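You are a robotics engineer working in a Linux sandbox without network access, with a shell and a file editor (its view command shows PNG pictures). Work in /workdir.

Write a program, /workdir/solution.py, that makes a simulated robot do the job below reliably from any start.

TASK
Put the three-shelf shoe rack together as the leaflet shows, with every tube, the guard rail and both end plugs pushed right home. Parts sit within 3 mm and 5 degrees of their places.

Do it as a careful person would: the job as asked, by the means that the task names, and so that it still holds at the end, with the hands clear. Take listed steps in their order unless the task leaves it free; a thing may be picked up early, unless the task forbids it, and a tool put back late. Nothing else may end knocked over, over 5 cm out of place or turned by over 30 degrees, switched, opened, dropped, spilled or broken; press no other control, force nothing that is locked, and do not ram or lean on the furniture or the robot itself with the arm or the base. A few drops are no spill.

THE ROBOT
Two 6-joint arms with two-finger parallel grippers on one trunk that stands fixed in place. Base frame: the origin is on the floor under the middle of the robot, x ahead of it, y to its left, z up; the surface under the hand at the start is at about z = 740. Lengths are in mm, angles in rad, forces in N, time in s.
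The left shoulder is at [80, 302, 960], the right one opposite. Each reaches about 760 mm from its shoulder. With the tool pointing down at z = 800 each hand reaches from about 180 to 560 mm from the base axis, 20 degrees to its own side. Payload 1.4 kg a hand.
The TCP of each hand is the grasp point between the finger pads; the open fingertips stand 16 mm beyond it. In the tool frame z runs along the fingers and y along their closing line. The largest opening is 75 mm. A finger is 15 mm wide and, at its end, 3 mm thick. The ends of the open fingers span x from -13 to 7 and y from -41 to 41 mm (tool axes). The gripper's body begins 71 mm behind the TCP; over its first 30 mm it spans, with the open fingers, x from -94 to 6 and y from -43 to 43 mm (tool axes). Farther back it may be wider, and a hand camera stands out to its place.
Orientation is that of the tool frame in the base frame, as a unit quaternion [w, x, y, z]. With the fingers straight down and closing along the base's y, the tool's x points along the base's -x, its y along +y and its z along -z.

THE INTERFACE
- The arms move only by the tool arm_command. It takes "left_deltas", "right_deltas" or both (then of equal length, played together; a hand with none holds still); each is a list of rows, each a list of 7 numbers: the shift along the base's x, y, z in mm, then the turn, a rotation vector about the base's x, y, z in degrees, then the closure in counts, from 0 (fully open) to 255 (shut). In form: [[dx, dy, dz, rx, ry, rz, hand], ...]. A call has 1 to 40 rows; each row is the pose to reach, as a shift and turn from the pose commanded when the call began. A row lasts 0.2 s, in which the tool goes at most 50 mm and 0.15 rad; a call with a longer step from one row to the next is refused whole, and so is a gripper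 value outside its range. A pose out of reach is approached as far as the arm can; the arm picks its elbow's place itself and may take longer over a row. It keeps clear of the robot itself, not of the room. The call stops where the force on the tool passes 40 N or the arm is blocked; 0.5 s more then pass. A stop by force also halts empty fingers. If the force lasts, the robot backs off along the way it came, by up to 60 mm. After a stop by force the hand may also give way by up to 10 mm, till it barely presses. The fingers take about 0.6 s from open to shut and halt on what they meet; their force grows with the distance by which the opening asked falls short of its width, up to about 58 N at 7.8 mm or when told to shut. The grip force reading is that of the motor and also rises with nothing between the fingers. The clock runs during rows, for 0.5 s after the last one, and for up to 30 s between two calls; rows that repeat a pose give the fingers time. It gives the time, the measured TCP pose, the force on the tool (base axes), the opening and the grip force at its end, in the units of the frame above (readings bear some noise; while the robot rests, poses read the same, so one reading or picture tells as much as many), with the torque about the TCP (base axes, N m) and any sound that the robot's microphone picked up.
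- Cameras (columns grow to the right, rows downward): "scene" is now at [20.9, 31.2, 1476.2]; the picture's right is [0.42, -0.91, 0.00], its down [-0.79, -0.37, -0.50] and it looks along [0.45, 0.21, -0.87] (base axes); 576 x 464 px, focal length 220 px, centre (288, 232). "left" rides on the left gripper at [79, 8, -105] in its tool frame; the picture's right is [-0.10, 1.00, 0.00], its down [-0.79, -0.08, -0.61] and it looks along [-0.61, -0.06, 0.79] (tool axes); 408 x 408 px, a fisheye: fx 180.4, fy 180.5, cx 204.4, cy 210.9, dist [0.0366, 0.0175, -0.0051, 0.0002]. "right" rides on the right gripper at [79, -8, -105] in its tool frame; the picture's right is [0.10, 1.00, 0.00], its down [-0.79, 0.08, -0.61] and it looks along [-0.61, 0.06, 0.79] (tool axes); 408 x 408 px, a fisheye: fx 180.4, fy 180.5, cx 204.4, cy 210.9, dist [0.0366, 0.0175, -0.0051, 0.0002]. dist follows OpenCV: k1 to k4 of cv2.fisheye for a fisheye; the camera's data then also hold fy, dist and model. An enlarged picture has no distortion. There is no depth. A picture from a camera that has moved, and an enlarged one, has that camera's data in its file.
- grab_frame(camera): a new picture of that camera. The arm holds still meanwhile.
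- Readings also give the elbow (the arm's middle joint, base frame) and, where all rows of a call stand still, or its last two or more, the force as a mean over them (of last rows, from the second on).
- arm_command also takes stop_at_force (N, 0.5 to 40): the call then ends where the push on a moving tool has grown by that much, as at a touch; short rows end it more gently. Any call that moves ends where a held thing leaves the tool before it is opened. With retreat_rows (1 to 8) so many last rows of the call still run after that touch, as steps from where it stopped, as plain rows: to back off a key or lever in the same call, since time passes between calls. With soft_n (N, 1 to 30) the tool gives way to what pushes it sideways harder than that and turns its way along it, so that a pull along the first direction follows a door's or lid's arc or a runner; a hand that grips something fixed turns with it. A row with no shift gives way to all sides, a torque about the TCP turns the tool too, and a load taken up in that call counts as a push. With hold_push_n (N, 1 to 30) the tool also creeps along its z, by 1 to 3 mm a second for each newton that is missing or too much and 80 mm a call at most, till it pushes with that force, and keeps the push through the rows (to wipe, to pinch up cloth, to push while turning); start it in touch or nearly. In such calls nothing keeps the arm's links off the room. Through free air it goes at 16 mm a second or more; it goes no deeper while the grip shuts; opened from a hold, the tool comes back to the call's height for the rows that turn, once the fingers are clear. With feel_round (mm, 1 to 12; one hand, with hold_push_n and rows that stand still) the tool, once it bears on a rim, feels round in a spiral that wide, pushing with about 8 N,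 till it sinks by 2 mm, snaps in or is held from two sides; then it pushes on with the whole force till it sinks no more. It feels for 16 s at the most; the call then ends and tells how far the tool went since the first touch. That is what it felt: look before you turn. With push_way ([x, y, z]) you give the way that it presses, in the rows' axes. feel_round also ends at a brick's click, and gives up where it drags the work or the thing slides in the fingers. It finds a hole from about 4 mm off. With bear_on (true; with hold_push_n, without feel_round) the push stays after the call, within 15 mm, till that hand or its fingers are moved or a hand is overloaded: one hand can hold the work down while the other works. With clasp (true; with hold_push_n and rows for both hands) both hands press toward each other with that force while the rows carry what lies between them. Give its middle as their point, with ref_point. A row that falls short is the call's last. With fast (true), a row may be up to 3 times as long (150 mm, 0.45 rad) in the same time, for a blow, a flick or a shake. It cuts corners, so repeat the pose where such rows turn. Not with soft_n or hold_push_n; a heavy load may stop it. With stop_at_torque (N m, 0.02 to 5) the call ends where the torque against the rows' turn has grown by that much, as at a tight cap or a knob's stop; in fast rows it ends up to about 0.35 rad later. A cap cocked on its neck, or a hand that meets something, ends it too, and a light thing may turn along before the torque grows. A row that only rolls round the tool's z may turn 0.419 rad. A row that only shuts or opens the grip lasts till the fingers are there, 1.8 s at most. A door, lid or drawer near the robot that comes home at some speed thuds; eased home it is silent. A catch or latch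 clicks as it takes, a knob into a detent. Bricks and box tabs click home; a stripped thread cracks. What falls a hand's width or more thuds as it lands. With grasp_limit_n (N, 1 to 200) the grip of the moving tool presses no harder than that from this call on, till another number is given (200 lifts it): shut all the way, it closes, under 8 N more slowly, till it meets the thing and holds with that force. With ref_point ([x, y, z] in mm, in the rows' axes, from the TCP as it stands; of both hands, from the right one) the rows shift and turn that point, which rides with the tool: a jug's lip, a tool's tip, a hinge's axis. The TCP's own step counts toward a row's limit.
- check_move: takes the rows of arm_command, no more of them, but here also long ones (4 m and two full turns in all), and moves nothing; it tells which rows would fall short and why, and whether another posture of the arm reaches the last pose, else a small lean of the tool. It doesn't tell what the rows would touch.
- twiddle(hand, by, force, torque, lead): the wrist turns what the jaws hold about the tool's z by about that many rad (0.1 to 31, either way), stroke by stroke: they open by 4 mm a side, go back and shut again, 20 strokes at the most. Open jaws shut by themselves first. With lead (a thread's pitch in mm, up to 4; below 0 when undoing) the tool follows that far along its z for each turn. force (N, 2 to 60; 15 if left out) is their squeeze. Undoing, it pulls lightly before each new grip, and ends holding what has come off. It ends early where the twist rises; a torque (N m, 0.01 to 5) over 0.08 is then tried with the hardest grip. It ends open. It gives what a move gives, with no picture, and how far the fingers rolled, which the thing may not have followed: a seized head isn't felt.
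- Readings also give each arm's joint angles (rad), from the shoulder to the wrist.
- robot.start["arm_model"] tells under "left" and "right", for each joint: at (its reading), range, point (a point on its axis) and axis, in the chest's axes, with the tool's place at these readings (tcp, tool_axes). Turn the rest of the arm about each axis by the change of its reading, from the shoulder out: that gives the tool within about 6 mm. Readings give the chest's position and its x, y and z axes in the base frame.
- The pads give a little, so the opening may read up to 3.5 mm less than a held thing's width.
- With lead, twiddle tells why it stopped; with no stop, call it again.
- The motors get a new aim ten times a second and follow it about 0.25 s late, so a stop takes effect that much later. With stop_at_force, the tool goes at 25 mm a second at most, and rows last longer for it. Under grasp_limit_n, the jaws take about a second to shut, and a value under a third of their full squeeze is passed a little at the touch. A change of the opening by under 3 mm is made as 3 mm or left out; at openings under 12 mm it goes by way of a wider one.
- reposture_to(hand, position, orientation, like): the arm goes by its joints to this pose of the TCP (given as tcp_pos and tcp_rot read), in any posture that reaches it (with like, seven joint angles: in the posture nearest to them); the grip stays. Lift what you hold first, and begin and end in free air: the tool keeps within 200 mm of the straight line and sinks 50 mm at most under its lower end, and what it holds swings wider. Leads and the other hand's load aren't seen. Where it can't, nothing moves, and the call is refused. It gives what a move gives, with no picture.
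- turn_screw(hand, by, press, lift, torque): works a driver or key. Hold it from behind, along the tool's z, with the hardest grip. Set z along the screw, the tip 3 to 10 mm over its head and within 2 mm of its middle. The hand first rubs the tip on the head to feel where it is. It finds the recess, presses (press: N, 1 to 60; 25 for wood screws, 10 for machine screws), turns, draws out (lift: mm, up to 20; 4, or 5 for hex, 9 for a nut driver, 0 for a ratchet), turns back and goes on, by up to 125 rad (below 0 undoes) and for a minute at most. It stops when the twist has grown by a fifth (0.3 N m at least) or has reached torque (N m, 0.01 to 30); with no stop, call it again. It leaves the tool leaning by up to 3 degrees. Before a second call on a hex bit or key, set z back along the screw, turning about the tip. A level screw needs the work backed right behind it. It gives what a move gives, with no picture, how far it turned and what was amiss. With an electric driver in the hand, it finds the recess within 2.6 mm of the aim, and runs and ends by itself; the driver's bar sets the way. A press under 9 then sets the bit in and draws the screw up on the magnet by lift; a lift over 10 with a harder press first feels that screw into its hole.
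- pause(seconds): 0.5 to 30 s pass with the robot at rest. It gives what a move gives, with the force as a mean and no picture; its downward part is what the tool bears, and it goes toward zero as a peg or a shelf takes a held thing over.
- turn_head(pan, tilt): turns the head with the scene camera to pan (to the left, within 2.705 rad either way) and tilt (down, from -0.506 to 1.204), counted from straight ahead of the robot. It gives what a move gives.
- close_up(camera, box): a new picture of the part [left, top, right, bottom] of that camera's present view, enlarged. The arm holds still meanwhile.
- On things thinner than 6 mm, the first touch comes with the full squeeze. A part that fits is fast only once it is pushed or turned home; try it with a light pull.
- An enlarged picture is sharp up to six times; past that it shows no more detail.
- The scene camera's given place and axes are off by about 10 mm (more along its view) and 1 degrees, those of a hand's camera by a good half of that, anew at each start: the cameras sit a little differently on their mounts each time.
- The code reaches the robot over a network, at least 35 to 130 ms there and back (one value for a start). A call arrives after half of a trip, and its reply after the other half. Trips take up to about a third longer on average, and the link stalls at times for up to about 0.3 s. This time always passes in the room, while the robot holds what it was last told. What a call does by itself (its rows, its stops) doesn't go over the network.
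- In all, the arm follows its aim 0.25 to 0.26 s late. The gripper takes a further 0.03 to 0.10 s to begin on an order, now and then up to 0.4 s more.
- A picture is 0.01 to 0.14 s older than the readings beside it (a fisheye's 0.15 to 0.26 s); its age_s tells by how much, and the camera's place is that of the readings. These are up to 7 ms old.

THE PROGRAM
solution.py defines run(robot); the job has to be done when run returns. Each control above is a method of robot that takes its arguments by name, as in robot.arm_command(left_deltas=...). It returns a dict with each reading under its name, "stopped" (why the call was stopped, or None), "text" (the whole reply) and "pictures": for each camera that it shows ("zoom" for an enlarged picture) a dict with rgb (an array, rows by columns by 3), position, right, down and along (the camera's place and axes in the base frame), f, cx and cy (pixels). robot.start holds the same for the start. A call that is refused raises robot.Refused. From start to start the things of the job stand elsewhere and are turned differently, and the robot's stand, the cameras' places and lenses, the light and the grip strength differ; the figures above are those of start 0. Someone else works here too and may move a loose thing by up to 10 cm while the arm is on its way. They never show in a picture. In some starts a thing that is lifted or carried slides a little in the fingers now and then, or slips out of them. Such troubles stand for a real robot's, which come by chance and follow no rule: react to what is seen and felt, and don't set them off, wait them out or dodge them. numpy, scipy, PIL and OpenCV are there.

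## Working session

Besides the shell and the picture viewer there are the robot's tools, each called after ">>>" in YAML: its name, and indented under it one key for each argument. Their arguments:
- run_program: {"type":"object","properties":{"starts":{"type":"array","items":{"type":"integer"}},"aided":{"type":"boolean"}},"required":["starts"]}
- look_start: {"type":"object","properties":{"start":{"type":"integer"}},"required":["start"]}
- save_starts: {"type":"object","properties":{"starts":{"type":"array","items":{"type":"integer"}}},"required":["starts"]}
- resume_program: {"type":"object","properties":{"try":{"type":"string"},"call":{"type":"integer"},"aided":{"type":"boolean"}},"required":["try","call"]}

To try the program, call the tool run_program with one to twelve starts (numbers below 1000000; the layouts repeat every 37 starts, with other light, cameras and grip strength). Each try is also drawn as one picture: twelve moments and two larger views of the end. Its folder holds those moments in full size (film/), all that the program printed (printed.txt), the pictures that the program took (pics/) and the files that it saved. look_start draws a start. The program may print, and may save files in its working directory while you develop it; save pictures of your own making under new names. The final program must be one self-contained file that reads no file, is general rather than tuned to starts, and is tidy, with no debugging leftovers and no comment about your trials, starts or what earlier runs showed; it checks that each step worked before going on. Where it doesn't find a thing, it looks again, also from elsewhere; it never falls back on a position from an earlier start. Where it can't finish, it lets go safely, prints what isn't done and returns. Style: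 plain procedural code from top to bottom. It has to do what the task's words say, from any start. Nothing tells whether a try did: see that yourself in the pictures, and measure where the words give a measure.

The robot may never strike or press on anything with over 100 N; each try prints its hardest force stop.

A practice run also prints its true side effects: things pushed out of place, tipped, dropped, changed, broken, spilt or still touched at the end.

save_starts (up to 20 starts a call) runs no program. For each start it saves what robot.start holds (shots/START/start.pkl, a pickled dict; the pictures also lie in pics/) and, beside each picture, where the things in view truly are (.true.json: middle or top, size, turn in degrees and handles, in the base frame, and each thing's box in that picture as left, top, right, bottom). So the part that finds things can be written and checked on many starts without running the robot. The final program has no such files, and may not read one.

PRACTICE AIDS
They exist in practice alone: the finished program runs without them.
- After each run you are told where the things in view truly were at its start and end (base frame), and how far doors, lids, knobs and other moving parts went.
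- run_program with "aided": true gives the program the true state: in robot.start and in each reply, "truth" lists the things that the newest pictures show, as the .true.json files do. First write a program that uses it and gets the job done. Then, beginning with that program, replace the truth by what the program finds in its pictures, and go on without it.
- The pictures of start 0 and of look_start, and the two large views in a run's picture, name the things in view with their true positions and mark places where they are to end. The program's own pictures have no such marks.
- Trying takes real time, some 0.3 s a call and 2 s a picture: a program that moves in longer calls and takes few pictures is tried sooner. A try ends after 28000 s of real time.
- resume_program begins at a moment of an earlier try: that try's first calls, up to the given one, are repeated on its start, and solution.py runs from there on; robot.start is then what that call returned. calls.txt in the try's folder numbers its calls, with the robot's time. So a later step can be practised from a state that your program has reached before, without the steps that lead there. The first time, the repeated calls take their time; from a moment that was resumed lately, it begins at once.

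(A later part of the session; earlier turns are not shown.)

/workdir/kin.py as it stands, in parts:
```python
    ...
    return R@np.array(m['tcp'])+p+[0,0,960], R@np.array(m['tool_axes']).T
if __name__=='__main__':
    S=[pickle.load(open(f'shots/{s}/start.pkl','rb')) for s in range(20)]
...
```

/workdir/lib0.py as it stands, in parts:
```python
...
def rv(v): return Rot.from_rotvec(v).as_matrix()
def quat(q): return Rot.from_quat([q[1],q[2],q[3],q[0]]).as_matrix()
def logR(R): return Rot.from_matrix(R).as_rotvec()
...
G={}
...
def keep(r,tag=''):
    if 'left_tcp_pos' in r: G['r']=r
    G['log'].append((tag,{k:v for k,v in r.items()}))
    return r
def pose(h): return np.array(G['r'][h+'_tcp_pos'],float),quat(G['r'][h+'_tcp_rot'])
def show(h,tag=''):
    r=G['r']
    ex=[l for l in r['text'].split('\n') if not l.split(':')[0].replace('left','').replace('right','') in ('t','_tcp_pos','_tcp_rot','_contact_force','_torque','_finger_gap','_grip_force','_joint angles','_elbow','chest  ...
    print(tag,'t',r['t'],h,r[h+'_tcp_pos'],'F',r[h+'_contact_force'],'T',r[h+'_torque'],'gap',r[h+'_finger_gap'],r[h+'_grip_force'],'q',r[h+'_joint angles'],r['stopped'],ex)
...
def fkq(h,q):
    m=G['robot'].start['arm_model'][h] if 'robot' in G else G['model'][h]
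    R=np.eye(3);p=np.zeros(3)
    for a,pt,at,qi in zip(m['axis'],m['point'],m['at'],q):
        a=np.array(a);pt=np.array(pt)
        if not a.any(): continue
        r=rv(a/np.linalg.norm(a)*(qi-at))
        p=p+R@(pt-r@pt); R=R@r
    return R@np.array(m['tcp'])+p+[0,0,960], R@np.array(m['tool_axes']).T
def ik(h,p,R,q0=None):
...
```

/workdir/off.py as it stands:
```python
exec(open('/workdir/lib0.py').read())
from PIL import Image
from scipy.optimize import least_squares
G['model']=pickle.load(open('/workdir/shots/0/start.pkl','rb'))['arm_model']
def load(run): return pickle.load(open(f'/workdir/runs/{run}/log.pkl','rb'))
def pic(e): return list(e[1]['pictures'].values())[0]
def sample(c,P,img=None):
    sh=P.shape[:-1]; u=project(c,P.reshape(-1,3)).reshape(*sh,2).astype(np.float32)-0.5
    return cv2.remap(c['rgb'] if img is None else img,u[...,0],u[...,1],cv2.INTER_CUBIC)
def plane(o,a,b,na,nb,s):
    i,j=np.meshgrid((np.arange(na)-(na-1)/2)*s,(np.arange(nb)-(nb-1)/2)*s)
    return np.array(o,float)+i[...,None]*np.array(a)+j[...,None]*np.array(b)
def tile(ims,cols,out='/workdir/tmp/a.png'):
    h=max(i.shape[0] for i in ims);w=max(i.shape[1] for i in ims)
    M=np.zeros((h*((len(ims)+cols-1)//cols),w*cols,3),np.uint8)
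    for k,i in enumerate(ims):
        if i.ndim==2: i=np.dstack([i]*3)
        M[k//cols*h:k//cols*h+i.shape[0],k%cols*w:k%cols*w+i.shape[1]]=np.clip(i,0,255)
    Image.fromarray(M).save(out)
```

View /workdir/tmp/a.png

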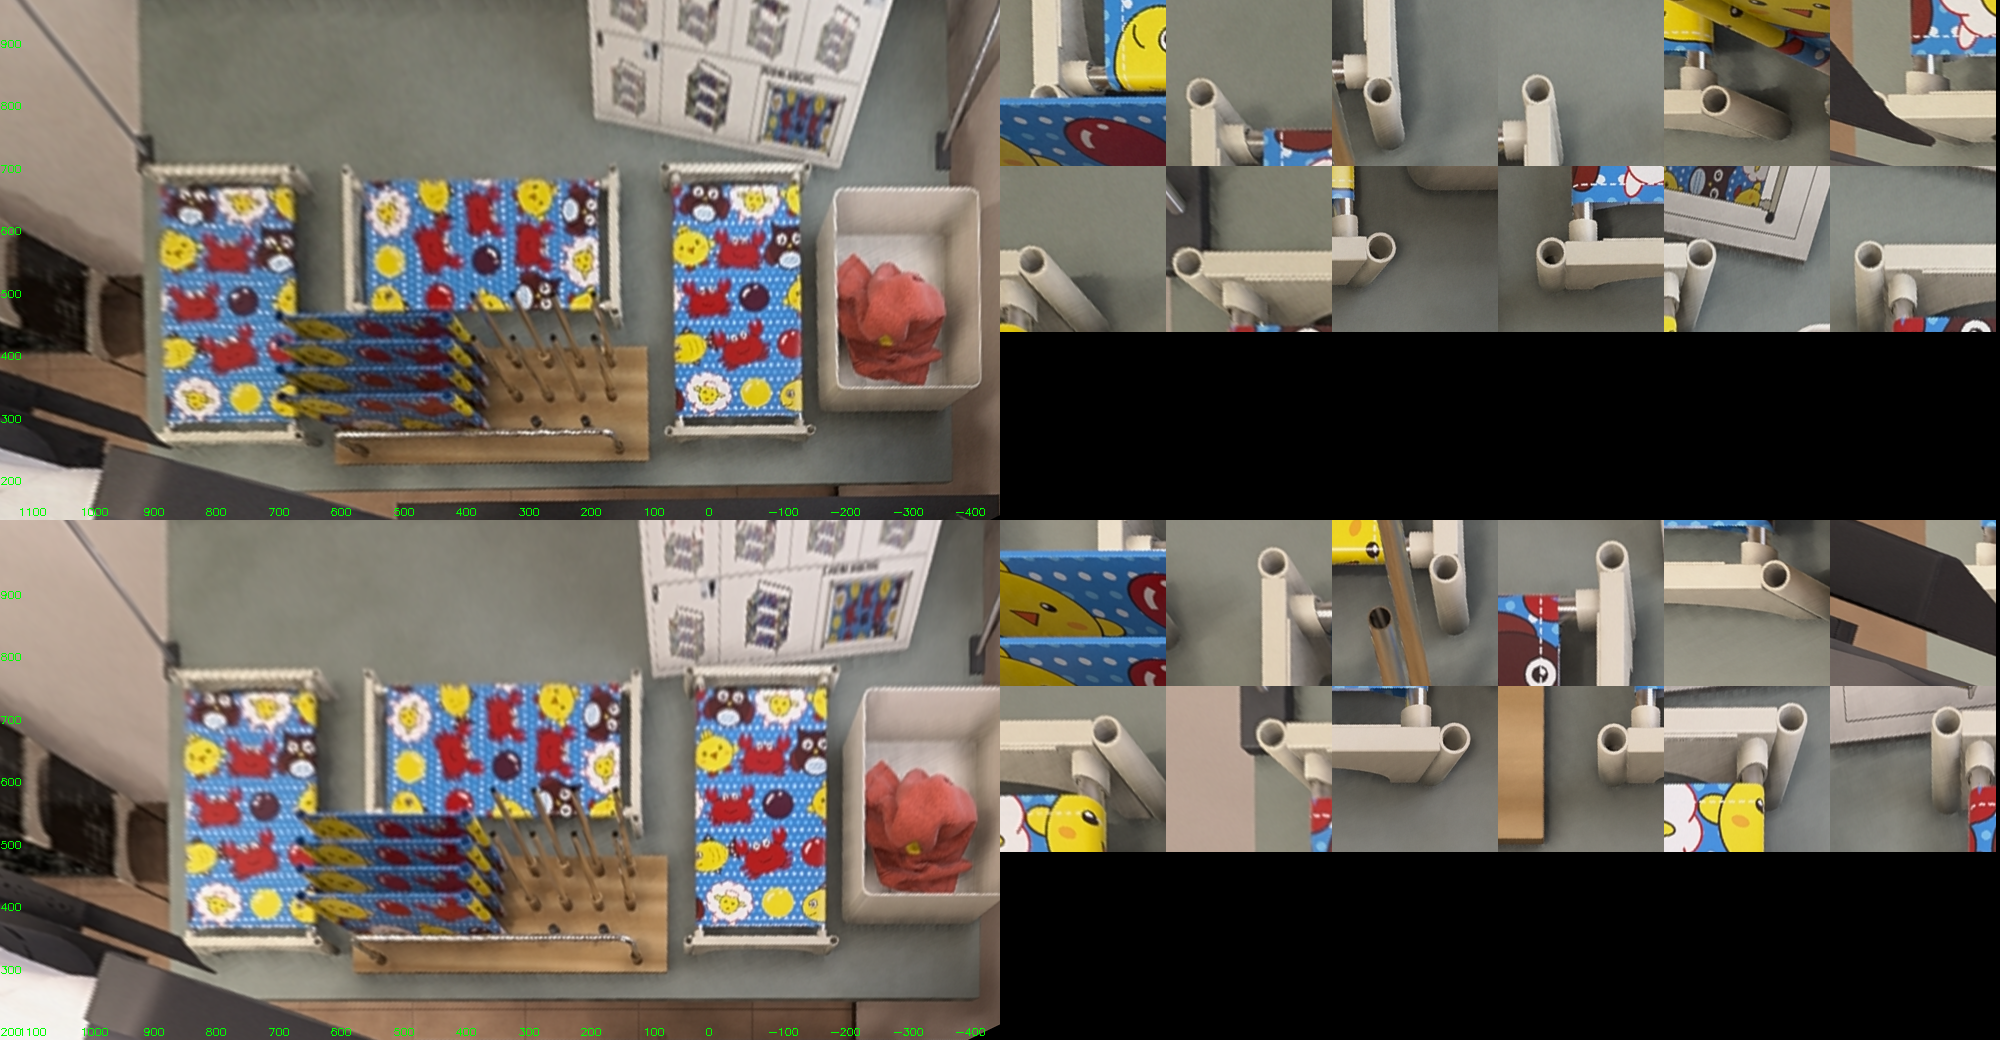

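```bash
cd /workdir; cat > vis.py <<'E'
def rigid(R=np.eye(3),p=(0,0,0)):
    T=np.eye(4);T[:3,:3]=R;T[:3,3]=p;return T
def inv(T): return rigid(T[:3,:3].T,-T[:3,:3].T@T[:3,3])
def put(T,P): return np.asarray(P,float)@T[:3,:3].T+T[:3,3]
def nudge(x): return rigid(rv(x[3:6]),x[:3])
def camT(c):
    u,_,vt=np.linalg.svd(np.c_[c['right'],c['down'],c['along']]); return rigid(u@vt,c['position'])
def pix(c,v):
    v=np.asarray(v,float)
    if c.get('model')=='fisheye':
        r=np.hypot(v[...,0],v[...,1])+1e-9; th=np.arctan2(r,v[...,2]); k=c['dist']; t2=th*th
        s=th*(1+t2*(k[0]+t2*(k[1]+t2*(k[2]+t2*k[3]))))/r
        s=np.where(th<1.12,s,1e3)
    else: s=1/np.maximum(v[...,2],1e-3)
    return np.stack([c['f']*s*v[...,0]+c['cx'],c.get('fy',c['f'])*s*v[...,1]+c['cy']],-1)
def samp(c,v,img=None):
    u=np.clip(pix(c,v)-0.5,-1e4,1e4).astype(np.float32); H,W=c['rgb'].shape[:2]
    ok=(u[...,0]>1)&(u[...,0]<W-2)&(u[...,1]>1)&(u[...,1]<H-2)
    return cv2.remap(c['rgb'].astype(np.float32) if img is None else img,u[...,0],u[...,1],cv2.INTER_CUBIC,borderMode=cv2.BORDER_REPLICATE),ok
def grid(x0,x1,y0,y1,s,z=0):
    x,y=np.meshgrid(np.arange(x0,x1+1e-6,s),np.arange(y0,y1+1e-6,s)); return np.stack([x,y,np.full_like(x,z)],-1)
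def peak(S):
    j,i=np.unravel_index(np.argmax(S),S.shape)
    if not(0<j<S.shape[0]-1 and 0<i<S.shape[1]-1): return np.array([i,j],float),-1
    w=S[j-1:j+2,i-1:i+2].astype(float)
    g=np.array([w[1,2]-w[1,0],w[2,1]-w[0,1]])/2; xy=(w[2,2]+w[0,0]-w[0,2]-w[2,0])/4
    Hh=np.array([[w[1,2]+w[1,0]-2*w[1,1],xy],[xy,w[2,1]+w[0,1]-2*w[1,1]]])
    d=-np.linalg.solve(Hh-1e-9*np.eye(2),g)
    return np.array([i,j])+np.clip(d,-1,1),S[j,i]
def ring(c,T,p,reach,r=7.0,w=1.9,s=0.25):
    """bright ring of radius r in the xy plane of T near p"""
    m=reach+r+w+1
    I,ok=samp(c,put(T,grid(-m,m,-m,m,s)+p)); g=np.log(I.mean(2).clip(5)+10)
    n=int(round(m/s)); k=int(round(reach/s)); A=np.arange(32)*np.pi/16
    def at(d,a):
        M=np.float32([[1,0,n-k+d*np.cos(a)/s],[0,1,n-k+d*np.sin(a)/s]])
        return cv2.warpAffine(g,M,(2*k+1,2*k+1),flags=cv2.INTER_LINEAR|cv2.WARP_INVERSE_MAP)
    S=0
    for a in A:
        mid=at(r,a); S=S+np.tanh((mid-at(r-w,a))/.25)+.6*np.tanh((mid-at(r+w,a))/.25)
    u,sc=peak(S/len(A))
    return np.array(p,float)+np.r_[(u-k)*s,0],sc
def solve(T,obs,prior=None,scale=1.0):
    """obs: (c, camera-from-world, model points, pixels)"""
    def f(x):
        X=T@nudge(x); r=[(pix(c,put(C@X,P))-U).ravel() for c,C,P,U in obs]
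        if prior is not None: r.append(x/prior)
        return np.concatenate(r)
    s=least_squares(f,np.zeros(6),loss='soft_l1',f_scale=scale,x_scale=[1,1,1,.01,.01,.01])
    return T@nudge(s.x),s.fun
E
python3 - <<'E'
exec(open('/workdir/off.py').read()); exec(open('/workdir/vis.py').read())
prof=[]
for run in ('006_start1','006_start7','006_start8'):
    L=load(run)
    Z=[pic(e) for e in L if e[0]=='zoom scene socket']; C=inv(camT(Z[0]))
    print(run,Z[0]['f'])
    tr={'006_start1':[(595,340,-90),(500,750,0),(500,-70,0)],'006_start7':[(645,340,-90),(550,750,0),(550,-70,0)],'006_start8':[(501,358,-88),(400,750,0),(410,-70,0)]}[run]
    k=0
    for x,y,a in tr:
        T=rigid(rv([0,0,np.radians(a)]),[x,y,778]); obs=[]
        for u in (-212,212):
            for v in (-114,114):
                q,sc=ring(Z[k],C@T,[u,v,0],30,s=.5); q,sc=ring(Z[k],C@T,q,2)
                if sc>.6: obs.append((Z[k],C,np.array([[u,v,0.]]),pix(Z[k],put(C@T,[q]))))
                k+=1; print('  %.2f'%sc,end='')
        if len(obs)==4:
            for A in (211,211.5,212,212.5,213):
                o=[(c,C,P*[A/212,1,1],U) for c,C,P,U in obs]
                X,r=solve(T,o); print('\n    A',A,X[:3,3],np.degrees(logR(X[:3,:3])),r.std().round(3),end='')
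                if A==212:
                    for c,_,P,U in o:
                        rr=np.arange(0,12,.1); an=np.linspace(0,2*np.pi,60)
                        prof.append(samp(c,put(C@X,P[0]+np.stack([np.outer(np.cos(an),rr),np.outer(np.sin(an),rr),np.zeros((60,120))],-1)))[0].mean((0,2)))
        print()
p=np.mean(prof,0); d=np.gradient(p); print(rr[d.argmax()],rr[d.argmin()],rr[p.argmax()])
E
```

```text
006_start1 1427.6
  0.65  1.42  1.32  1.42
    A 211 [622.98 366.66 737.55] [  5.53  -2.87 -89.08] 7.075
    A 211.5 [623.96 367.34 736.24] [  5.6   -3.01 -89.11] 6.959
    A 212 [624.94 368.02 734.92] [  5.67  -3.15 -89.13] 6.843
    A 212.5 [625.91 368.69 733.62] [  5.74  -3.29 -89.15] 6.727
    A 213 [626.89 369.37 732.31] [  5.82  -3.43 -89.17] 6.61
  1.47  0.70  1.33  1.44
    A 211 [531.66 817.02 718.29] [-3.4  -8.58 -6.61] 14.728
    A 211.5 [532.68 818.5  716.77] [-3.32 -8.56 -6.58] 14.801
    A 212 [533.71 819.97 715.24] [-3.25 -8.53 -6.54] 14.873
    A 212.5 [534.73 821.44 713.72] [-3.18 -8.51 -6.51] 14.946
    A 213 [535.75 822.91 712.21] [-3.11 -8.48 -6.48] 15.018
  1.49  1.45  1.40  1.38
    A 211 [500.37 -51.98 773.53] [ 0.74 -0.46  0.94] 0.026
    A 211.5 [500.83 -52.02 773.08] [ 0.69 -0.31  0.92] 0.129
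    A 212 [501.3  -52.07 772.63] [ 0.64 -0.17  0.9 ] 0.255
    A 212.5 [501.78 -52.12 772.17] [ 0.6  -0.03  0.87] 0.382
    A 213 [502.26 -52.18 771.69] [0.56 0.1  0.85] 0.51
006_start7 1695.3
  0.55  1.43  1.36  1.43
  1.47  0.39  1.36  1.40
  1.49  1.45  1.42  1.36
    A 211 [559.   -86.56 791.12] [-0.54 -0.52 -0.16] 0.106
    A 211.5 [559.44 -86.62 790.74] [-0.59 -0.39 -0.18] 0.035
    A 212 [559.89 -86.69 790.35] [-0.63 -0.26 -0.21] 0.174
    A 212.5 [560.35 -86.75 789.96] [-0.67 -0.13 -0.23] 0.313
    A 213 [560.82 -86.83 789.54] [-0.7  -0.01 -0.26] 0.452
006_start8 1461.7
  1.39  1.44  1.35  1.42
    A 211 [483.81 364.94 790.78] [ -0.14   1.31 -87.84] 0.138
    A 211.5 [484.53 365.58 789.62] [ -0.1    1.17 -87.88] 0.05
    A 212 [485.25 366.21 788.46] [ -0.07   1.02 -87.93] 0.09
    A 212.5 [485.97 366.85 787.3 ] [ -0.04   0.88 -87.98] 0.189
    A 213 [486.68 367.49 786.14] [ -0.     0.74 -88.03] 0.293
  0.73  0.13  1.32  1.42
  1.50  1.50  1.38  1.41
    A 211 [392.58 -62.11 786.38] [ 0.71  0.91 -0.11] 0.203
    A 211.5 [393.05 -62.18 785.81] [ 0.65  1.06 -0.13] 0.347
    A 212 [393.54 -62.25 785.24] [ 0.59  1.2  -0.15] 0.505
    A 212.5 [394.03 -62.32 784.67] [ 0.53  1.34 -0.18] 0.668
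    A 213 [394.52 -62.39 784.09] [ 0.47  1.48 -0.2 ] 0.833
5.9 7.6000000000000005 6.9
```

```bash
cd /workdir; python3 - <<'E'
exec(open('/workdir/off.py').read()); exec(open('/workdir/vis.py').read())
for run in ('006_start1','006_start7','006_start8'):
    L=load(run)
    Z=[pic(e) for e in L if e[0]=='zoom scene socket']; C=inv(camT(Z[0]))
    s=[pic(e) for e in L if e[0].startswith('grab scene')][0]
    tr={'006_start1':[(595,340,-90),(500,750,0),(500,-70,0)],'006_start7':[(645,340,-90),(550,750,0),(550,-70,0)],'006_start8':[(501,358,-88),(400,750,0),(410,-70,0)]}[run]
    k=0;obs=[]
    for i,(x,y,a) in enumerate(tr):
        T=rigid(rv([0,0,np.radians(a)]),[x,y,778])
        for u in (-1,1):
            for v in (-1,1):
                q,sc=ring(Z[k],C@T,[212*u,114*v,0],30,s=.5); q,sc=ring(Z[k],C@T,q,2,r=6.8)
                if sc>1.1: obs.append((Z[k],i,u,v,pix(Z[k],put(C@T,q))))
                k+=1
    for free in (0,1):
        def f(x):
            r=[]
            for c,i,u,v,U in obs:
                t=np.array(tr[i],float)
                if run=='006_start8' and i==0: t+=x[11:14]
                T=rigid(rv([0,0,np.radians(t[2])]),[t[0],t[1],778])
                p=put(nudge(x[:6])@C@T,[x[6]*u,x[7]*v,0])
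                if free: p=np.array([(p[0]/p[2])*(1+x[8]+x[9]*(p[0]**2+p[1]**2)/p[2]**2),(p[1]/p[2])*(1+x[8]+x[9]*(p[0]**2+p[1]**2)/p[2]**2),1])
                r.append(pix(c,p)-U)
            return np.r_[np.ravel(r),x[8:]*1e-3]
        o=least_squares(f,np.r_[np.zeros(6),212,114,np.zeros(6)],x_scale='jac')
        print(run,len(obs),'f',s['f'],o.x[:3],np.degrees(o.x[3:6]),'AB',o.x[6:8],'df,k1',o.x[8:10]*1000,o.x[11:],'rms',o.fun[:-6].std().round(3))
E
```

```text
006_start1 10 f 237.9 [-3.75  6.43  3.87] [ 0.59 -0.92 -0.47] AB [211.46 114.18] df,k1 [0. 0.] [0. 0. 0.] rms 0.146
006_start1 10 f 237.9 [-3.78  6.3   4.62] [ 0.58 -0.91 -0.47] AB [211.48 114.17] df,k1 [0.72 0.66] [0. 0. 0.] rms 0.14
006_start7 10 f 282.5 [ 9.51 -2.41 -4.84] [ 0.28  0.67 -0.32] AB [211.43 114.1 ] df,k1 [0. 0.] [0. 0. 0.] rms 0.129
006_start7 10 f 282.5 [ 9.56 -2.38 -4.59] [ 0.28  0.67 -0.32] AB [211.44 114.08] df,k1 [0.04 0.84] [0. 0. 0.] rms 0.126
006_start8 10 f 243.6 [ -2.11  -4.29 -15.15] [-0.5  -0.8   0.67] AB [211.35 114.1 ] df,k1 [-0.  0.] [ 0.05 -0.32  0.25] rms 0.179
006_start8 10 f 243.6 [ -2.07  -4.79 -14.54] [-0.54 -0.8   0.67] AB [211.38 114.14] df,k1 [ 1.26 -1.47] [ 0.15 -0.28  0.24] rms 0.13
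```

```bash
cd /workdir; cat >> vis.py <<'E'
def rays(c,u):
    x=(u[...,0]-c['cx'])/c['f']; y=(u[...,1]-c['cy'])/c.get('fy',c['f'])
    if c.get('model')=='fisheye':
        k=c['dist']; t=np.linspace(0,1.6,400); r=np.hypot(x,y)+1e-9
        th=np.interp(r,t*(1+t**2*(k[0]+t**2*(k[1]+t**2*(k[2]+t**2*k[3])))),t)
        return np.stack([x/r*np.sin(th),y/r*np.sin(th),np.cos(th)],-1)
    v=np.stack([x,y,np.ones_like(x)],-1); return v/np.linalg.norm(v,axis=-1,keepdims=True)
def hit(c,T,u):
    """where the pixels' rays meet the xy plane of T (camera frame), in T's own coordinates"""
    X=inv(T); d=rays(c,u)@X[:3,:3].T; t=-X[2,3]/np.where(np.abs(d[...,2])<1e-9,1e-9,d[...,2])
    return X[:3,3]+d*np.where(t>0,t,1e6)[...,None]
def detail(I,s):
    I=np.sqrt(I.astype(np.float32).clip(0))
    return cv2.GaussianBlur(I,(0,0),0.8)-cv2.GaussianBlur(I,(0,0),s)
def matches(c,T,tm,reach,half=11,shrink=1,least=0.62):
    """T: camera-from-print. Returns print points and the pixels where they are seen."""
    H,W=c['rgb'].shape[:2]; H//=shrink; W//=shrink
    I=cv2.resize(c['rgb'][:H*shrink,:W*shrink],(W,H),interpolation=cv2.INTER_AREA)
    g=(grid(0,2*W-1,0,2*H-1,1)[...,:2]+.5)*shrink/2
    Q=((hit(c,T,g)[...,:2]-tm['corner'])/tm['step']).clip(-1e4,1e4).astype(np.float32)
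    th,tw=tm['rgb'].shape[:2]
    inside=(Q[...,0]>0)&(Q[...,0]<tw-1)&(Q[...,1]>0)&(Q[...,1]<th-1)
    if c.get('model')=='fisheye': inside&=rays(c,g)[...,2]>.47
    if inside.sum()<2000: return np.zeros((0,3)),np.zeros((0,2))
    foot=np.median(np.minimum(np.linalg.norm(np.gradient(Q,axis=0),axis=2),np.linalg.norm(np.gradient(Q,axis=1),axis=2))[inside])
    src=cv2.GaussianBlur(tm['rgb'],(0,0),max(.3,.5*foot))
    M=cv2.resize(cv2.remap(src,Q[...,0],Q[...,1],cv2.INTER_LINEAR,borderMode=cv2.BORDER_REPLICATE),(W,H),interpolation=cv2.INTER_AREA)
    inside=cv2.erode(inside[::2,::2].astype(np.uint8),np.ones((2*half+1,2*half+1),np.uint8),borderValue=0)
    M=detail(M,half*.6); I=cv2.copyMakeBorder(detail(I,half*.6),reach,reach,reach,reach,cv2.BORDER_CONSTANT)
    st=max(half*2//3,int(np.sqrt(inside.sum()/120))); A=[];B=[]
    for j in range(st//2,H,st):
        for i in range(st//2,W,st):
            if not inside[j,i]: continue
            p=M[j-half:j+half+1,i-half:i+half+1]
            gx,gy=np.diff(p,axis=1)[1:].ravel(),np.diff(p,axis=0)[:,1:].ravel(); e=np.linalg.eigvalsh(np.cov(gx,gy))
            if e[0]<.004 or e[0]<.06*e[1]: continue
            u,sc=peak(cv2.matchTemplate(I[j-half:j+half+1+2*reach,i-half:i+half+1+2*reach],p,cv2.TM_CCOEFF_NORMED))
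            if sc>least: A.append([i,j]);B.append(u-reach+[i,j])
    if not A: return np.zeros((0,3)),np.zeros((0,2))
    return hit(c,T,(np.array(A)+.5)*shrink),(np.array(B)+.5)*shrink
def fitcam(c,C,P,U,scale,prior=(15,15,15,.1,.1,.1)):
    f=lambda x:np.r_[(pix(c,put(nudge(x)@C,P))-U).ravel()/scale,x/prior]
    s=least_squares(f,np.zeros(6),loss='cauchy',x_scale=[1,1,1,.01,.01,.01])
    return nudge(s.x)@C,np.linalg.norm(s.fun[:-6].reshape(-1,2),axis=1)*scale,s.jac.T@s.jac
E
cat > cal1.py <<'E'
exec(open('/workdir/off.py').read()); exec(open('/workdir/vis.py').read())
A,B=211.4,114.1
TR={'006_start1':[(595,340,-90),(500,750,0),(500,-70,0)],'006_start7':[(645,340,-90),(550,750,0),(550,-70,0)],'006_start8':[(501,357.7,-87.75),(400,750,0),(410,-70,0)]}
def world(run):
    L=load(run)
    Z=[pic(e) for e in L if e[0]=='zoom scene socket']; C=inv(camT(Z[0])); k=0; obs=[]
    Ts=[rigid(rv([0,0,np.radians(a)]),[x,y,778]) for x,y,a in TR[run]]
    for T in Ts:
        for u in (-A,A):
            for v in (-B,B):
                q,sc=ring(Z[k],C@T,[u,v,0],30,s=.5); q,sc=ring(Z[k],C@T,q,2,r=6.8)
                if sc>1.1: obs.append((Z[k],np.eye(4),put(T,[[u,v,0]]),pix(Z[k],put(C@T,[q]))))
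                k+=1
    C,r=solve(C,obs)
    return L,C,Ts
def learn(c,X,x,y,s=.6):
    return dict(rgb=samp(c,put(X,grid(-x,x,-y,y,s)))[0],corner=np.array([-x,-y]),step=s)
if __name__=='__main__':
  for run in TR:
    L,C,Ts=world(run)
    W=[pic(e) for e in L if e[0]=='zoom scene shelf']
    for h in (6,9,12):
        D=rigid(p=[0,0,-h]); tm=learn(W[2],C@Ts[2]@D,180,90)
        out=[]
        for i in (0,1):
            P,U=matches(W[i],C@Ts[i]@D,tm,6)
            d=hit(W[i],C@Ts[i]@D,U)-P; out.append((len(P),np.median(d,0)[:2],np.median(abs(d-np.median(d,0)),0)[:2]))
        print(run,h,out)
  tile([learn(W[2],C@Ts[2]@rigid(p=[0,0,-9]),230,130,.5)['rgb']],1)
E
python3 cal1.py
```

```text
006_start1 6 [(127, array([-1.04,  0.96]), array([0.2 , 0.18])), (125, array([0.14, 1.05]), array([0.06, 0.23]))]
006_start1 9 [(130, array([-4.29,  3.74]), array([0.19, 0.2 ])), (119, array([0.15, 4.45]), array([0.06, 0.2 ]))]
006_start1 12 [(95, array([-7.44,  6.43]), array([0.13, 0.15])), (121, array([0.17, 7.87]), array([0.06, 0.21]))]
006_start7 6 [(128, array([-1.13,  0.94]), array([0.21, 0.22])), (139, array([-0.01,  0.86]), array([0.06, 0.21]))]
006_start7 9 [(125, array([-4.61,  4.03]), array([0.2 , 0.24])), (138, array([-0.  ,  4.36]), array([0.05, 0.22]))]
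006_start7 12 [(2, array([-7.58,  6.52]), array([0.  , 0.09])), (114, array([0.02, 7.78]), array([0.06, 0.18]))]
006_start8 6 [(121, array([-0.94,  0.88]), array([0.2, 0.2])), (133, array([-0.13,  0.68]), array([0.07, 0.29]))]
006_start8 9 [(123, array([-3.88,  3.41]), array([0.22, 0.21])), (131, array([-0.19,  4.22]), array([0.08, 0.34]))]
006_start8 12 [(81, array([-6.7 ,  5.85]), array([0.16, 0.19])), (128, array([-0.23,  7.76]), array([0.07, 0.31]))]
```

View /workdir/tmp/a.png

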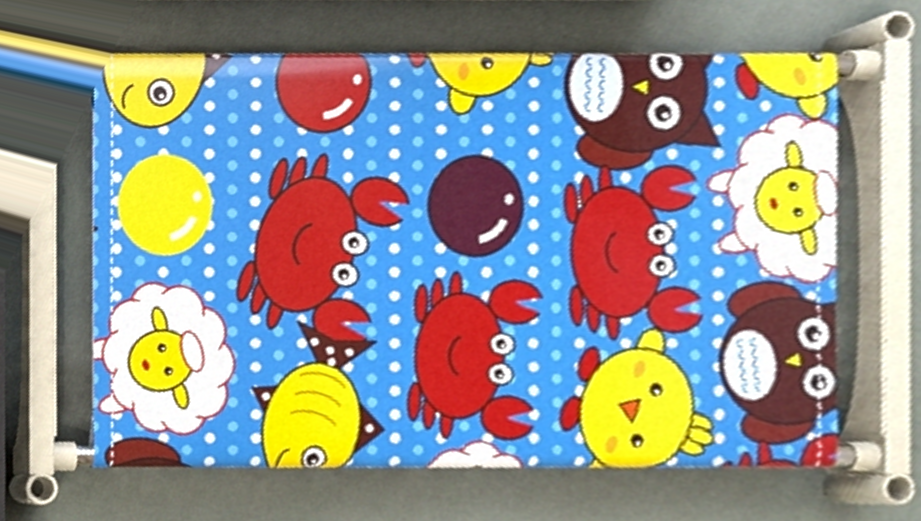

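```bash
cd /workdir; cat > cal2.py <<'E'
exec(open('/workdir/cal1.py').read().split("if __name__")[0])
import time
D=rigid(p=[0,0,-5.1])
def allm(c,C,Ts,tm,reach,**k):
    P=[];U=[]
    for T in Ts:
        p,u=matches(c,C@T@D,tm,reach,**k); P.append(put(T@D,p));U.append(u)
    return np.vstack(P),np.vstack(U)
out={}
for run in TR:
    L,C,Ts=world(run)
    W=[pic(e) for e in L if e[0]=='zoom scene shelf']
    tm=learn(W[2],C@Ts[2]@D,172,94)
    res=[]
    for i,e in enumerate(L):
        if e[0].startswith('grab left') or e[0].startswith('grab right'):
            h=e[0].split()[1]; c=pic(e); z=pic(L[i+1]); r=L[i-1][1]
            C0=inv(camT(c)); X=C0; t=time.time()
            for reach,sc,hf in ((22,3,9),(5,1,8),(3,.4,8)):
                P,U=allm(c,X,Ts,tm,reach,half=hf)
                if len(P)<6: break
                X,err,I=fitcam(c,X,P,U,sc)
            else:
                n1=(err<.6).sum(); X1=X
                P,U=allm(z,X,Ts,tm,4)
                if len(P)>15:
                    X,err,I=fitcam(z,X,P,U,.4)
                    d=C0@inv(X); d1=X1@inv(X)
                    if run=='006_start1' and len(res)%3==0: print(h,n1,(err<.6).sum(),len(err),np.median(err).round(2),'off',d[:3,3],np.degrees(logR(d[:3,:3])),'fish-zoom',d1[:3,3],np.degrees(logR(d1[:3,:3])),round(time.time()-t,1))
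                    if (err<.6).sum()>25 and n1>15: res.append(dict(h=h,q=r[h+'_joint angles'],qp=L[i-5][1].get(h+'_joint angles'),true=inv(X),read=inv(C0),tcp=rigid(quat(r[h+'_tcp_rot']),r[h+'_tcp_pos']),I=I))
    print(run,len(res)); out[run]=res
pickle.dump(out,open('tmp/cal.pkl','wb'))
E
python3 cal2.py
```

```text
left 165 119 119 0.1 off [-2.87 -6.15  4.51] [ 0.47 -0.5  -0.48] fish-zoom [-0.58  1.11  1.93] [ 0.28  0.08 -0.01] 1.2
left 195 172 172 0.06 off [ -3.84 -13.     2.37] [-0.67 -0.2  -0.82] fish-zoom [0.21 0.27 1.65] [ 0.18 -0.08 -0.03] 1.3
left 207 86 87 0.06 off [-3.76 -7.71  2.11] [-0.49 -0.5  -0.16] fish-zoom [-0.5   1.73  2.  ] [ 0.35 -0.04  0.03] 1.5
left 146 105 114 0.21 off [-0.66 -7.42  5.17] [ 0.76 -0.47 -0.42] fish-zoom [0.18 0.1  0.23] [ 0.07 -0.11 -0.05] 1.2
left 122 135 135 0.06 off [-1.76 -6.09  5.05] [ 0.67 -0.69 -0.67] fish-zoom [-0.8   1.52  1.36] [ 0.27  0.04 -0.  ] 1.2
left 119 153 157 0.21 off [-1.91 -4.21  7.21] [ 0.98 -0.38 -0.21] fish-zoom [-1.24 -0.88  0.21] [-0.11  0.26  0.09] 1.4
left 232 26 26 0.05 off [ -2.33 -10.5    4.88] [-0.69 -0.77 -0.59] fish-zoom [-0.55  1.53  1.16] [ 0.35 -0.06  0.01] 1.4
left 146 98 98 0.09 off [-1.57 -9.15  1.64] [-0.43 -0.69 -0.28] fish-zoom [ 0.23 -0.83 -0.06] [-0.11 -0.05 -0.12] 1.3
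left 237 97 104 0.09 off [-6.52 -7.53  2.98] [-0.15 -0.49  0.63] fish-zoom [-0.22  0.73  1.28] [ 0.2  -0.   -0.04] 1.5
left 179 154 159 0.13 off [-7.09 -8.17  4.94] [-0.01 -0.35  0.76] fish-zoom [-1.98 -0.05  1.11] [0.13 0.19 0.14] 1.4
left 290 63 64 0.09 off [-5.02 -7.62  2.57] [-0.14 -0.79  0.23] fish-zoom [-1.4  -0.64  1.59] [0.07 0.07 0.03] 1.5
left 259 84 84 0.07 off [-7.18 -9.1   4.87] [-0.24 -0.14  0.57] fish-zoom [-2.12  0.46  1.04] [0.2  0.16 0.08] 1.5
right 174 155 156 0.1 off [-4.96 -0.35  2.15] [ 1.18  1.86 -2.41] fish-zoom [-0.64  1.54  2.14] [ 0.38  0.06 -0.01] 1.3
right 30 58 58 0.08 off [-0.13 -0.73  2.33] [ 1.17  1.48 -3.63] fish-zoom [2.26 1.34 0.62] [ 0.15 -0.29 -0.26] 1.0
right 177 106 106 0.08 off [-7.03 -2.59  2.81] [ 0.74  2.63 -1.34] fish-zoom [-2.65 -1.26  1.29] [0.06 0.27 0.31] 1.5
006_start1 45
006_start7 36
006_start8 45
```

```bash
cd /workdir; cat > cal3.py <<'E'
exec(open('/workdir/off.py').read()); exec(open('/workdir/vis.py').read())
out=pickle.load(open('tmp/cal.pkl','rb'))
I6=[0,1,3,4,5,6]
def chain(h,q):
    m=G['model'][h]; R=np.eye(3);p=np.array([0,0,960.]); ax=[];pts=[]
    for k in I6:
        a=np.array(m['axis'][k]);a/=np.linalg.norm(a);pt=np.array(m['point'][k])
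        ax.append(R@a);pts.append(R@pt+p)
        r=rv(a*(q[k]-m['at'][k])); p=p+R@(pt-r@pt); R=R@r
    return rigid(R@np.array(m['tool_axes']).T,R@m['tcp']+p),np.array(ax),np.array(pts)
def tau(h,q):
    T,ax,pts=chain(h,q)
    ms=[(1,(pts[1]+pts[2])/2,1.4),(2,(pts[2]+pts[3])/2,1.0),(3,(pts[3]+pts[4])/2,.45),(4,pts[5],.4),(5,put(T,[-40,0,-90]),.6)]
    return np.array([sum(ax[j]@np.cross((p-pts[j])/1000,[0,0,-9.8*m]) for k,p,m in ms if k>=j) for j in range(6)])
for run,res in out.items():
  for h in ('left','right'):
    Rr=[r for r in res if r['h']==h]
    if len(Rr)<8: continue
    for r in Rr:
        r['T'],r['ax'],r['pts']=chain(h,r['q']); r['tau']=tau(h,r['q']); r['dir']=np.sign(np.array(r['q'])-np.array(r['qp'] or r['q']))[I6]
    for name,use in (('off',[1,0,0,0,0]),('off+flex',[1,1,0,0,0]),('+play',[1,1,1,0,0]),('+dir',[1,1,1,1,0]),('+scale',[1,1,1,1,1])):
        def f(x):
            o=[]
            for r in Rr:
                d=x[:6]*use[0]+x[6:12]*r['tau']*use[1]+x[12:18]*np.tanh(r['tau']/.05)*use[2]+x[18:24]*r['dir']*use[3]+x[24:30]*use[4]*(np.array(r['q'])[I6]-[0,0,1.6,.7,1.57,0])
                q=np.array(r['q']);q[I6]+=np.radians(d)
                T=chain(h,q)[0]@inv(r['T'])@r['read']@nudge(x[30:36])
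                e=inv(r['true'])@T
                o.append(np.r_[e[:3,3],np.degrees(logR(e[:3,:3]))*5])
            return np.r_[np.ravel(o),x[:30]*.1,x[30:33]*.05,x[33:]*10]
        s=least_squares(f,np.zeros(36),loss='soft_l1'); e=s.fun[:-36].reshape(-1,6)
        if name in('off+flex','+scale') or h=='left': print(run,h,name,'rms',e.std(0)/[1,1,1,5,5,5])
        if name=='+scale' or name=='off+flex': print('     ',*[s.x[6*k:6*k+6] for k in range(5) if use[k]],'mount',s.x[30:33],np.degrees(s.x[33:]))
print(Rr[0]['tau'],inv(Rr[0]['tcp'])@Rr[0]['read'])
E
python3 cal3.py
```

```text
006_start1 left off rms [2.03 1.78 1.44 0.41 0.26 0.56]
006_start1 left off+flex rms [2.05 1.69 1.37 0.38 0.24 0.56]
      [-0.22 -0.85  1.52 -0.92 -0.58 -1.97] [-0.    0.05 -0.16  0.65  0.92 -2.66] mount [-8.04 -6.6   5.18] [ 0.14  0.88 -1.32]
006_start1 left +play rms [2.06 1.69 1.39 0.37 0.23 0.56]
006_start1 left +dir rms [2.06 1.63 1.37 0.37 0.25 0.55]
006_start1 left +scale rms [1.49 1.42 1.28 0.39 0.32 0.49]
      [-0.12 -1.58  2.89 -0.52 -0.61 -2.24] [ 0.    0.47 -0.88  0.52  3.43  0.01] [-0.   -1.57  2.89 -0.52  0.42 -0.61] [-0.1   0.07  0.03 -0.02  0.21  0.  ] [ 0.48 -3.26  0.06 -0.37  1.85 -0.07] mount [-8.72 -5.56  4.36] [ 0.2   1.13 -1.49]
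006_start1 right off+flex rms [2.27 1.52 0.41 0.11 0.15 0.3 ]
      [-0.29  1.48 -2.14  1.56 -0.47 -2.04] [ 0.   -0.04  0.2   0.08 -0.8   0.  ] mount [0.36 0.9  2.35] [-0.64  0.6  -0.97]
006_start1 right +scale rms [1.74 0.93 0.51 0.11 0.15 0.17]
      [-0.21  3.69 -4.74 -0.94 -0.46 -2.08] [ 0.   -1.02  1.35  3.87 10.49  0.05] [-0.    3.69 -4.74 -0.94 -0.39  0.93] [-0.18 -0.03 -0.    0.08 -0.17 -0.18] [0.27 8.38 1.36 3.57 3.78 0.58] mount [-0.45 -1.67  3.07] [-0.83  0.59 -0.83]
006_start7 left off rms [5.89 3.24 3.39 0.36 0.29 0.59]
006_start7 left off+flex rms [5.89 2.61 3.42 0.35 0.22 0.59]
      [-0.15  2.32 -5.91  3.35 -1.47 -1.57] [ 0.   -0.07  0.79 -0.1   1.36 -6.53] mount [2.75 5.44 4.93] [ 0.37  1.09 -0.37]
006_start7 left +play rms [5.85 2.62 3.36 0.35 0.22 0.58]
006_start7 left +dir rms [5.27 2.46 3.07 0.35 0.29 0.58]
006_start7 left +scale rms [3.35 2.22 2.04 0.34 0.56 0.68]
      [-0.51  0.73 -2.31  1.44 -1.47 -0.21] [0.   0.07 0.54 0.56 0.92 0.08] [ 0.    0.73 -2.31  1.45  0.45  0.2 ] [-0.06  0.02  0.06  0.06  0.06 -0.26] [-0.86 -0.67  0.39  0.51  1.    0.92] mount [3.63 5.35 5.51] [0.24 0.09 0.85]
006_start7 right off+flex rms [1.61 1.74 0.91 0.24 0.09 0.22]
      [-0.39  1.61 -9.45  3.22 -0.79 -0.89] [ 0.    0.01  1.32 -0.68 -0.72 -0.59] mount [ 2.19 -0.01 -1.78] [ 0.51 -0.27 -0.13]
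006_start7 right +scale rms [0.96 0.67 0.86 0.06 0.06 0.16]
      [-0.5   4.86 -8.88 -1.35 -0.33 -0.31] [-0.   -1.38  2.67  5.44 13.89 -0.09] [ 0.    4.86 -8.88 -1.35  0.35 -1.57] [-0.21 -0.08 -0.14 -0.08  0.06  0.21] [ 0.7  12.15  2.28  5.68  5.19 -0.66] mount [ 1.   -2.6  -0.62] [ 0.15  0.06 -0.32]
006_start8 left off rms [1.78 1.37 2.47 0.28 0.17 0.23]
006_start8 left off+flex rms [1.79 1.4  2.45 0.27 0.14 0.22]
      [-0.44 -0.18 -0.87  0.7  -1.1  -0.02] [-0.    0.03  0.06  0.07  1.02  3.66] mount [-8.4  -7.15 -9.5 ] [-0.03  1.88 -2.74]
006_start8 left +play rms [1.79 1.4  2.45 0.27 0.14 0.21]
006_start8 left +dir rms [1.65 1.45 2.36 0.23 0.11 0.21]
006_start8 left +scale rms [1.67 1.44 2.36 0.23 0.11 0.21]
      [-0.38 -0.26  0.08  0.23 -1.15  0.12] [-0.    0.08 -0.09  0.25  2.31  0.01] [ 0.   -0.26  0.08  0.23  0.04  0.27] [-0.12  0.02  0.03 -0.13  0.01 -0.03] [-0.01 -0.36  0.05  0.2   0.49  0.08] mount [-7.73 -6.59 -9.54] [-0.08  1.9  -2.59]
006_start8 right off+flex rms [1.02 1.64 1.31 0.2  0.18 0.26]
      [-0.33  0.88  1.07 -0.2  -1.43 -1.43] [ 0.   -0.   -0.31  0.28 -0.62 -0.08] mount [ 0.09  9.96 -0.61] [0.19 0.06 0.12]
006_start8 right +scale rms [0.91 1.54 1.2  0.12 0.13 0.27]
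      [-0.46  2.7  -2.43 -0.53 -1.36 -1.22] [ 0.   -0.8   0.66  1.53  3.43  0.03] [-0.    2.7  -2.43 -0.53  0.06  0.6 ] [-0.04  0.02 -0.03  0.02 -0.13 -0.13] [0.45 6.52 0.51 1.47 1.88 0.2 ] mount [-0.28  8.06  0.3 ] [0.12 0.26 0.  ]
[ 0.    8.95  5.47  0.99 -0.03 -0.  ] [[   0.1    -0.79   -0.61   81.3 ]
 [   1.      0.08    0.06   -7.75]
 [   0.     -0.61    0.79 -103.55]
 [   0.      0.      0.      1.  ]]
```

```bash
cd /workdir; python3 -c "import matplotlib; print(matplotlib.__version__)"; cat > cal4.py <<'E'
exec(open('/workdir/cal3.py').read().split("for run,res in out")[0])
for run in ('006_start1','006_start8'):
    h='left'; Rr=[r for r in out[run] if r['h']==h]
    for r in Rr:
        r['T'],r['ax'],r['pts']=chain(h,r['q']); r['tau']=tau(h,r['q']); r['dir']=(np.array(r['q'])-np.array(r['qp'] or r['q']))[I6]
    def J(r):
        T=r['read']; return np.array([np.r_[T[:3,:3].T@np.cross(a,T[:3,3]-p),T[:3,:3].T@a] for a,p in zip(r['ax'],r['pts'])]).T
    def dq(r,x):
        e=inv(r['read']@nudge(x[:6]))@nudge(np.r_[x[6:12]])@r['true']
        return np.degrees(np.linalg.solve(J(r),np.r_[e[:3,3],logR(e[:3,:3])]))
    def f(x):
        d=np.array([dq(r,x) for r in Rr]); return np.r_[((d-np.median(d,0))*[2,2,2,1,1,1]).ravel(),x*[.03,.03,.03,20,20,20,.03,.03,.03,20,20,20]]
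    s=least_squares(f,np.zeros(12),loss='soft_l1',f_scale=.3); print(run,s.x[:3],np.degrees(s.x[3:6]),s.x[6:9],np.degrees(s.x[9:]))
    d=np.array([dq(r,s.x) for r in Rr]); print(np.median(d,0),d.std(0))
    W=300;img=np.full((3*200,6*W,3),255,np.uint8)
    for j in range(6):
        for k,key in enumerate(('q','tau','dir')):
            v=np.array([(np.array(r['q'])[I6] if key=='q' else r[key])[j] for r in Rr]); lo,hi=v.min()-1e-3,v.max()+1e-3
            cv2.rectangle(img,(j*W,k*200),(j*W+W,k*200+200),(0,0,0)); cv2.putText(img,f'j{j+1} {key} {lo:.2f}..{hi:.2f}',(j*W+5,k*200+12),0,.4,(0,0,0))
            for a,b,r in zip(v,d[:,j]-np.median(d[:,j]),Rr): cv2.circle(img,(int(j*W+10+(a-lo)/(hi-lo)*(W-20)),int(k*200+100-b*70)),3,(255,0,0) if r['dir'][j]>0 else (0,0,255),-1)
    if run=='006_start1': a1=img
tile([a1,img],1)
E
python3 cal4.py
```

```text
006_start1 [-6.04 -8.11  6.65] [ 0.15 -0.17 -0.31] [-12.02  -2.01  -1.6 ] [-0.04  1.1   0.88]
[-1.05  0.34  1.22 -0.76 -0.34 -0.58] [0.32 0.54 0.95 0.69 0.36 0.21]
006_start8 [-2.19 -6.77 -9.89] [ 0.12  0.1  -0.24] [ -2.   -11.96  -1.52] [-0.37  0.13  0.19]
[-0.19 -0.26  0.88 -0.31 -1.13  3.56] [0.23 0.5  0.73 0.5  0.26 0.11]Traceback (most recent call last):
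  File "<string>", line 1, in <module>
    import matplotlib; print(matplotlib.__version__)
    ^^^^^^^^^^^^^^^^^
ModuleNotFoundError: No module named 'matplotlib'
```

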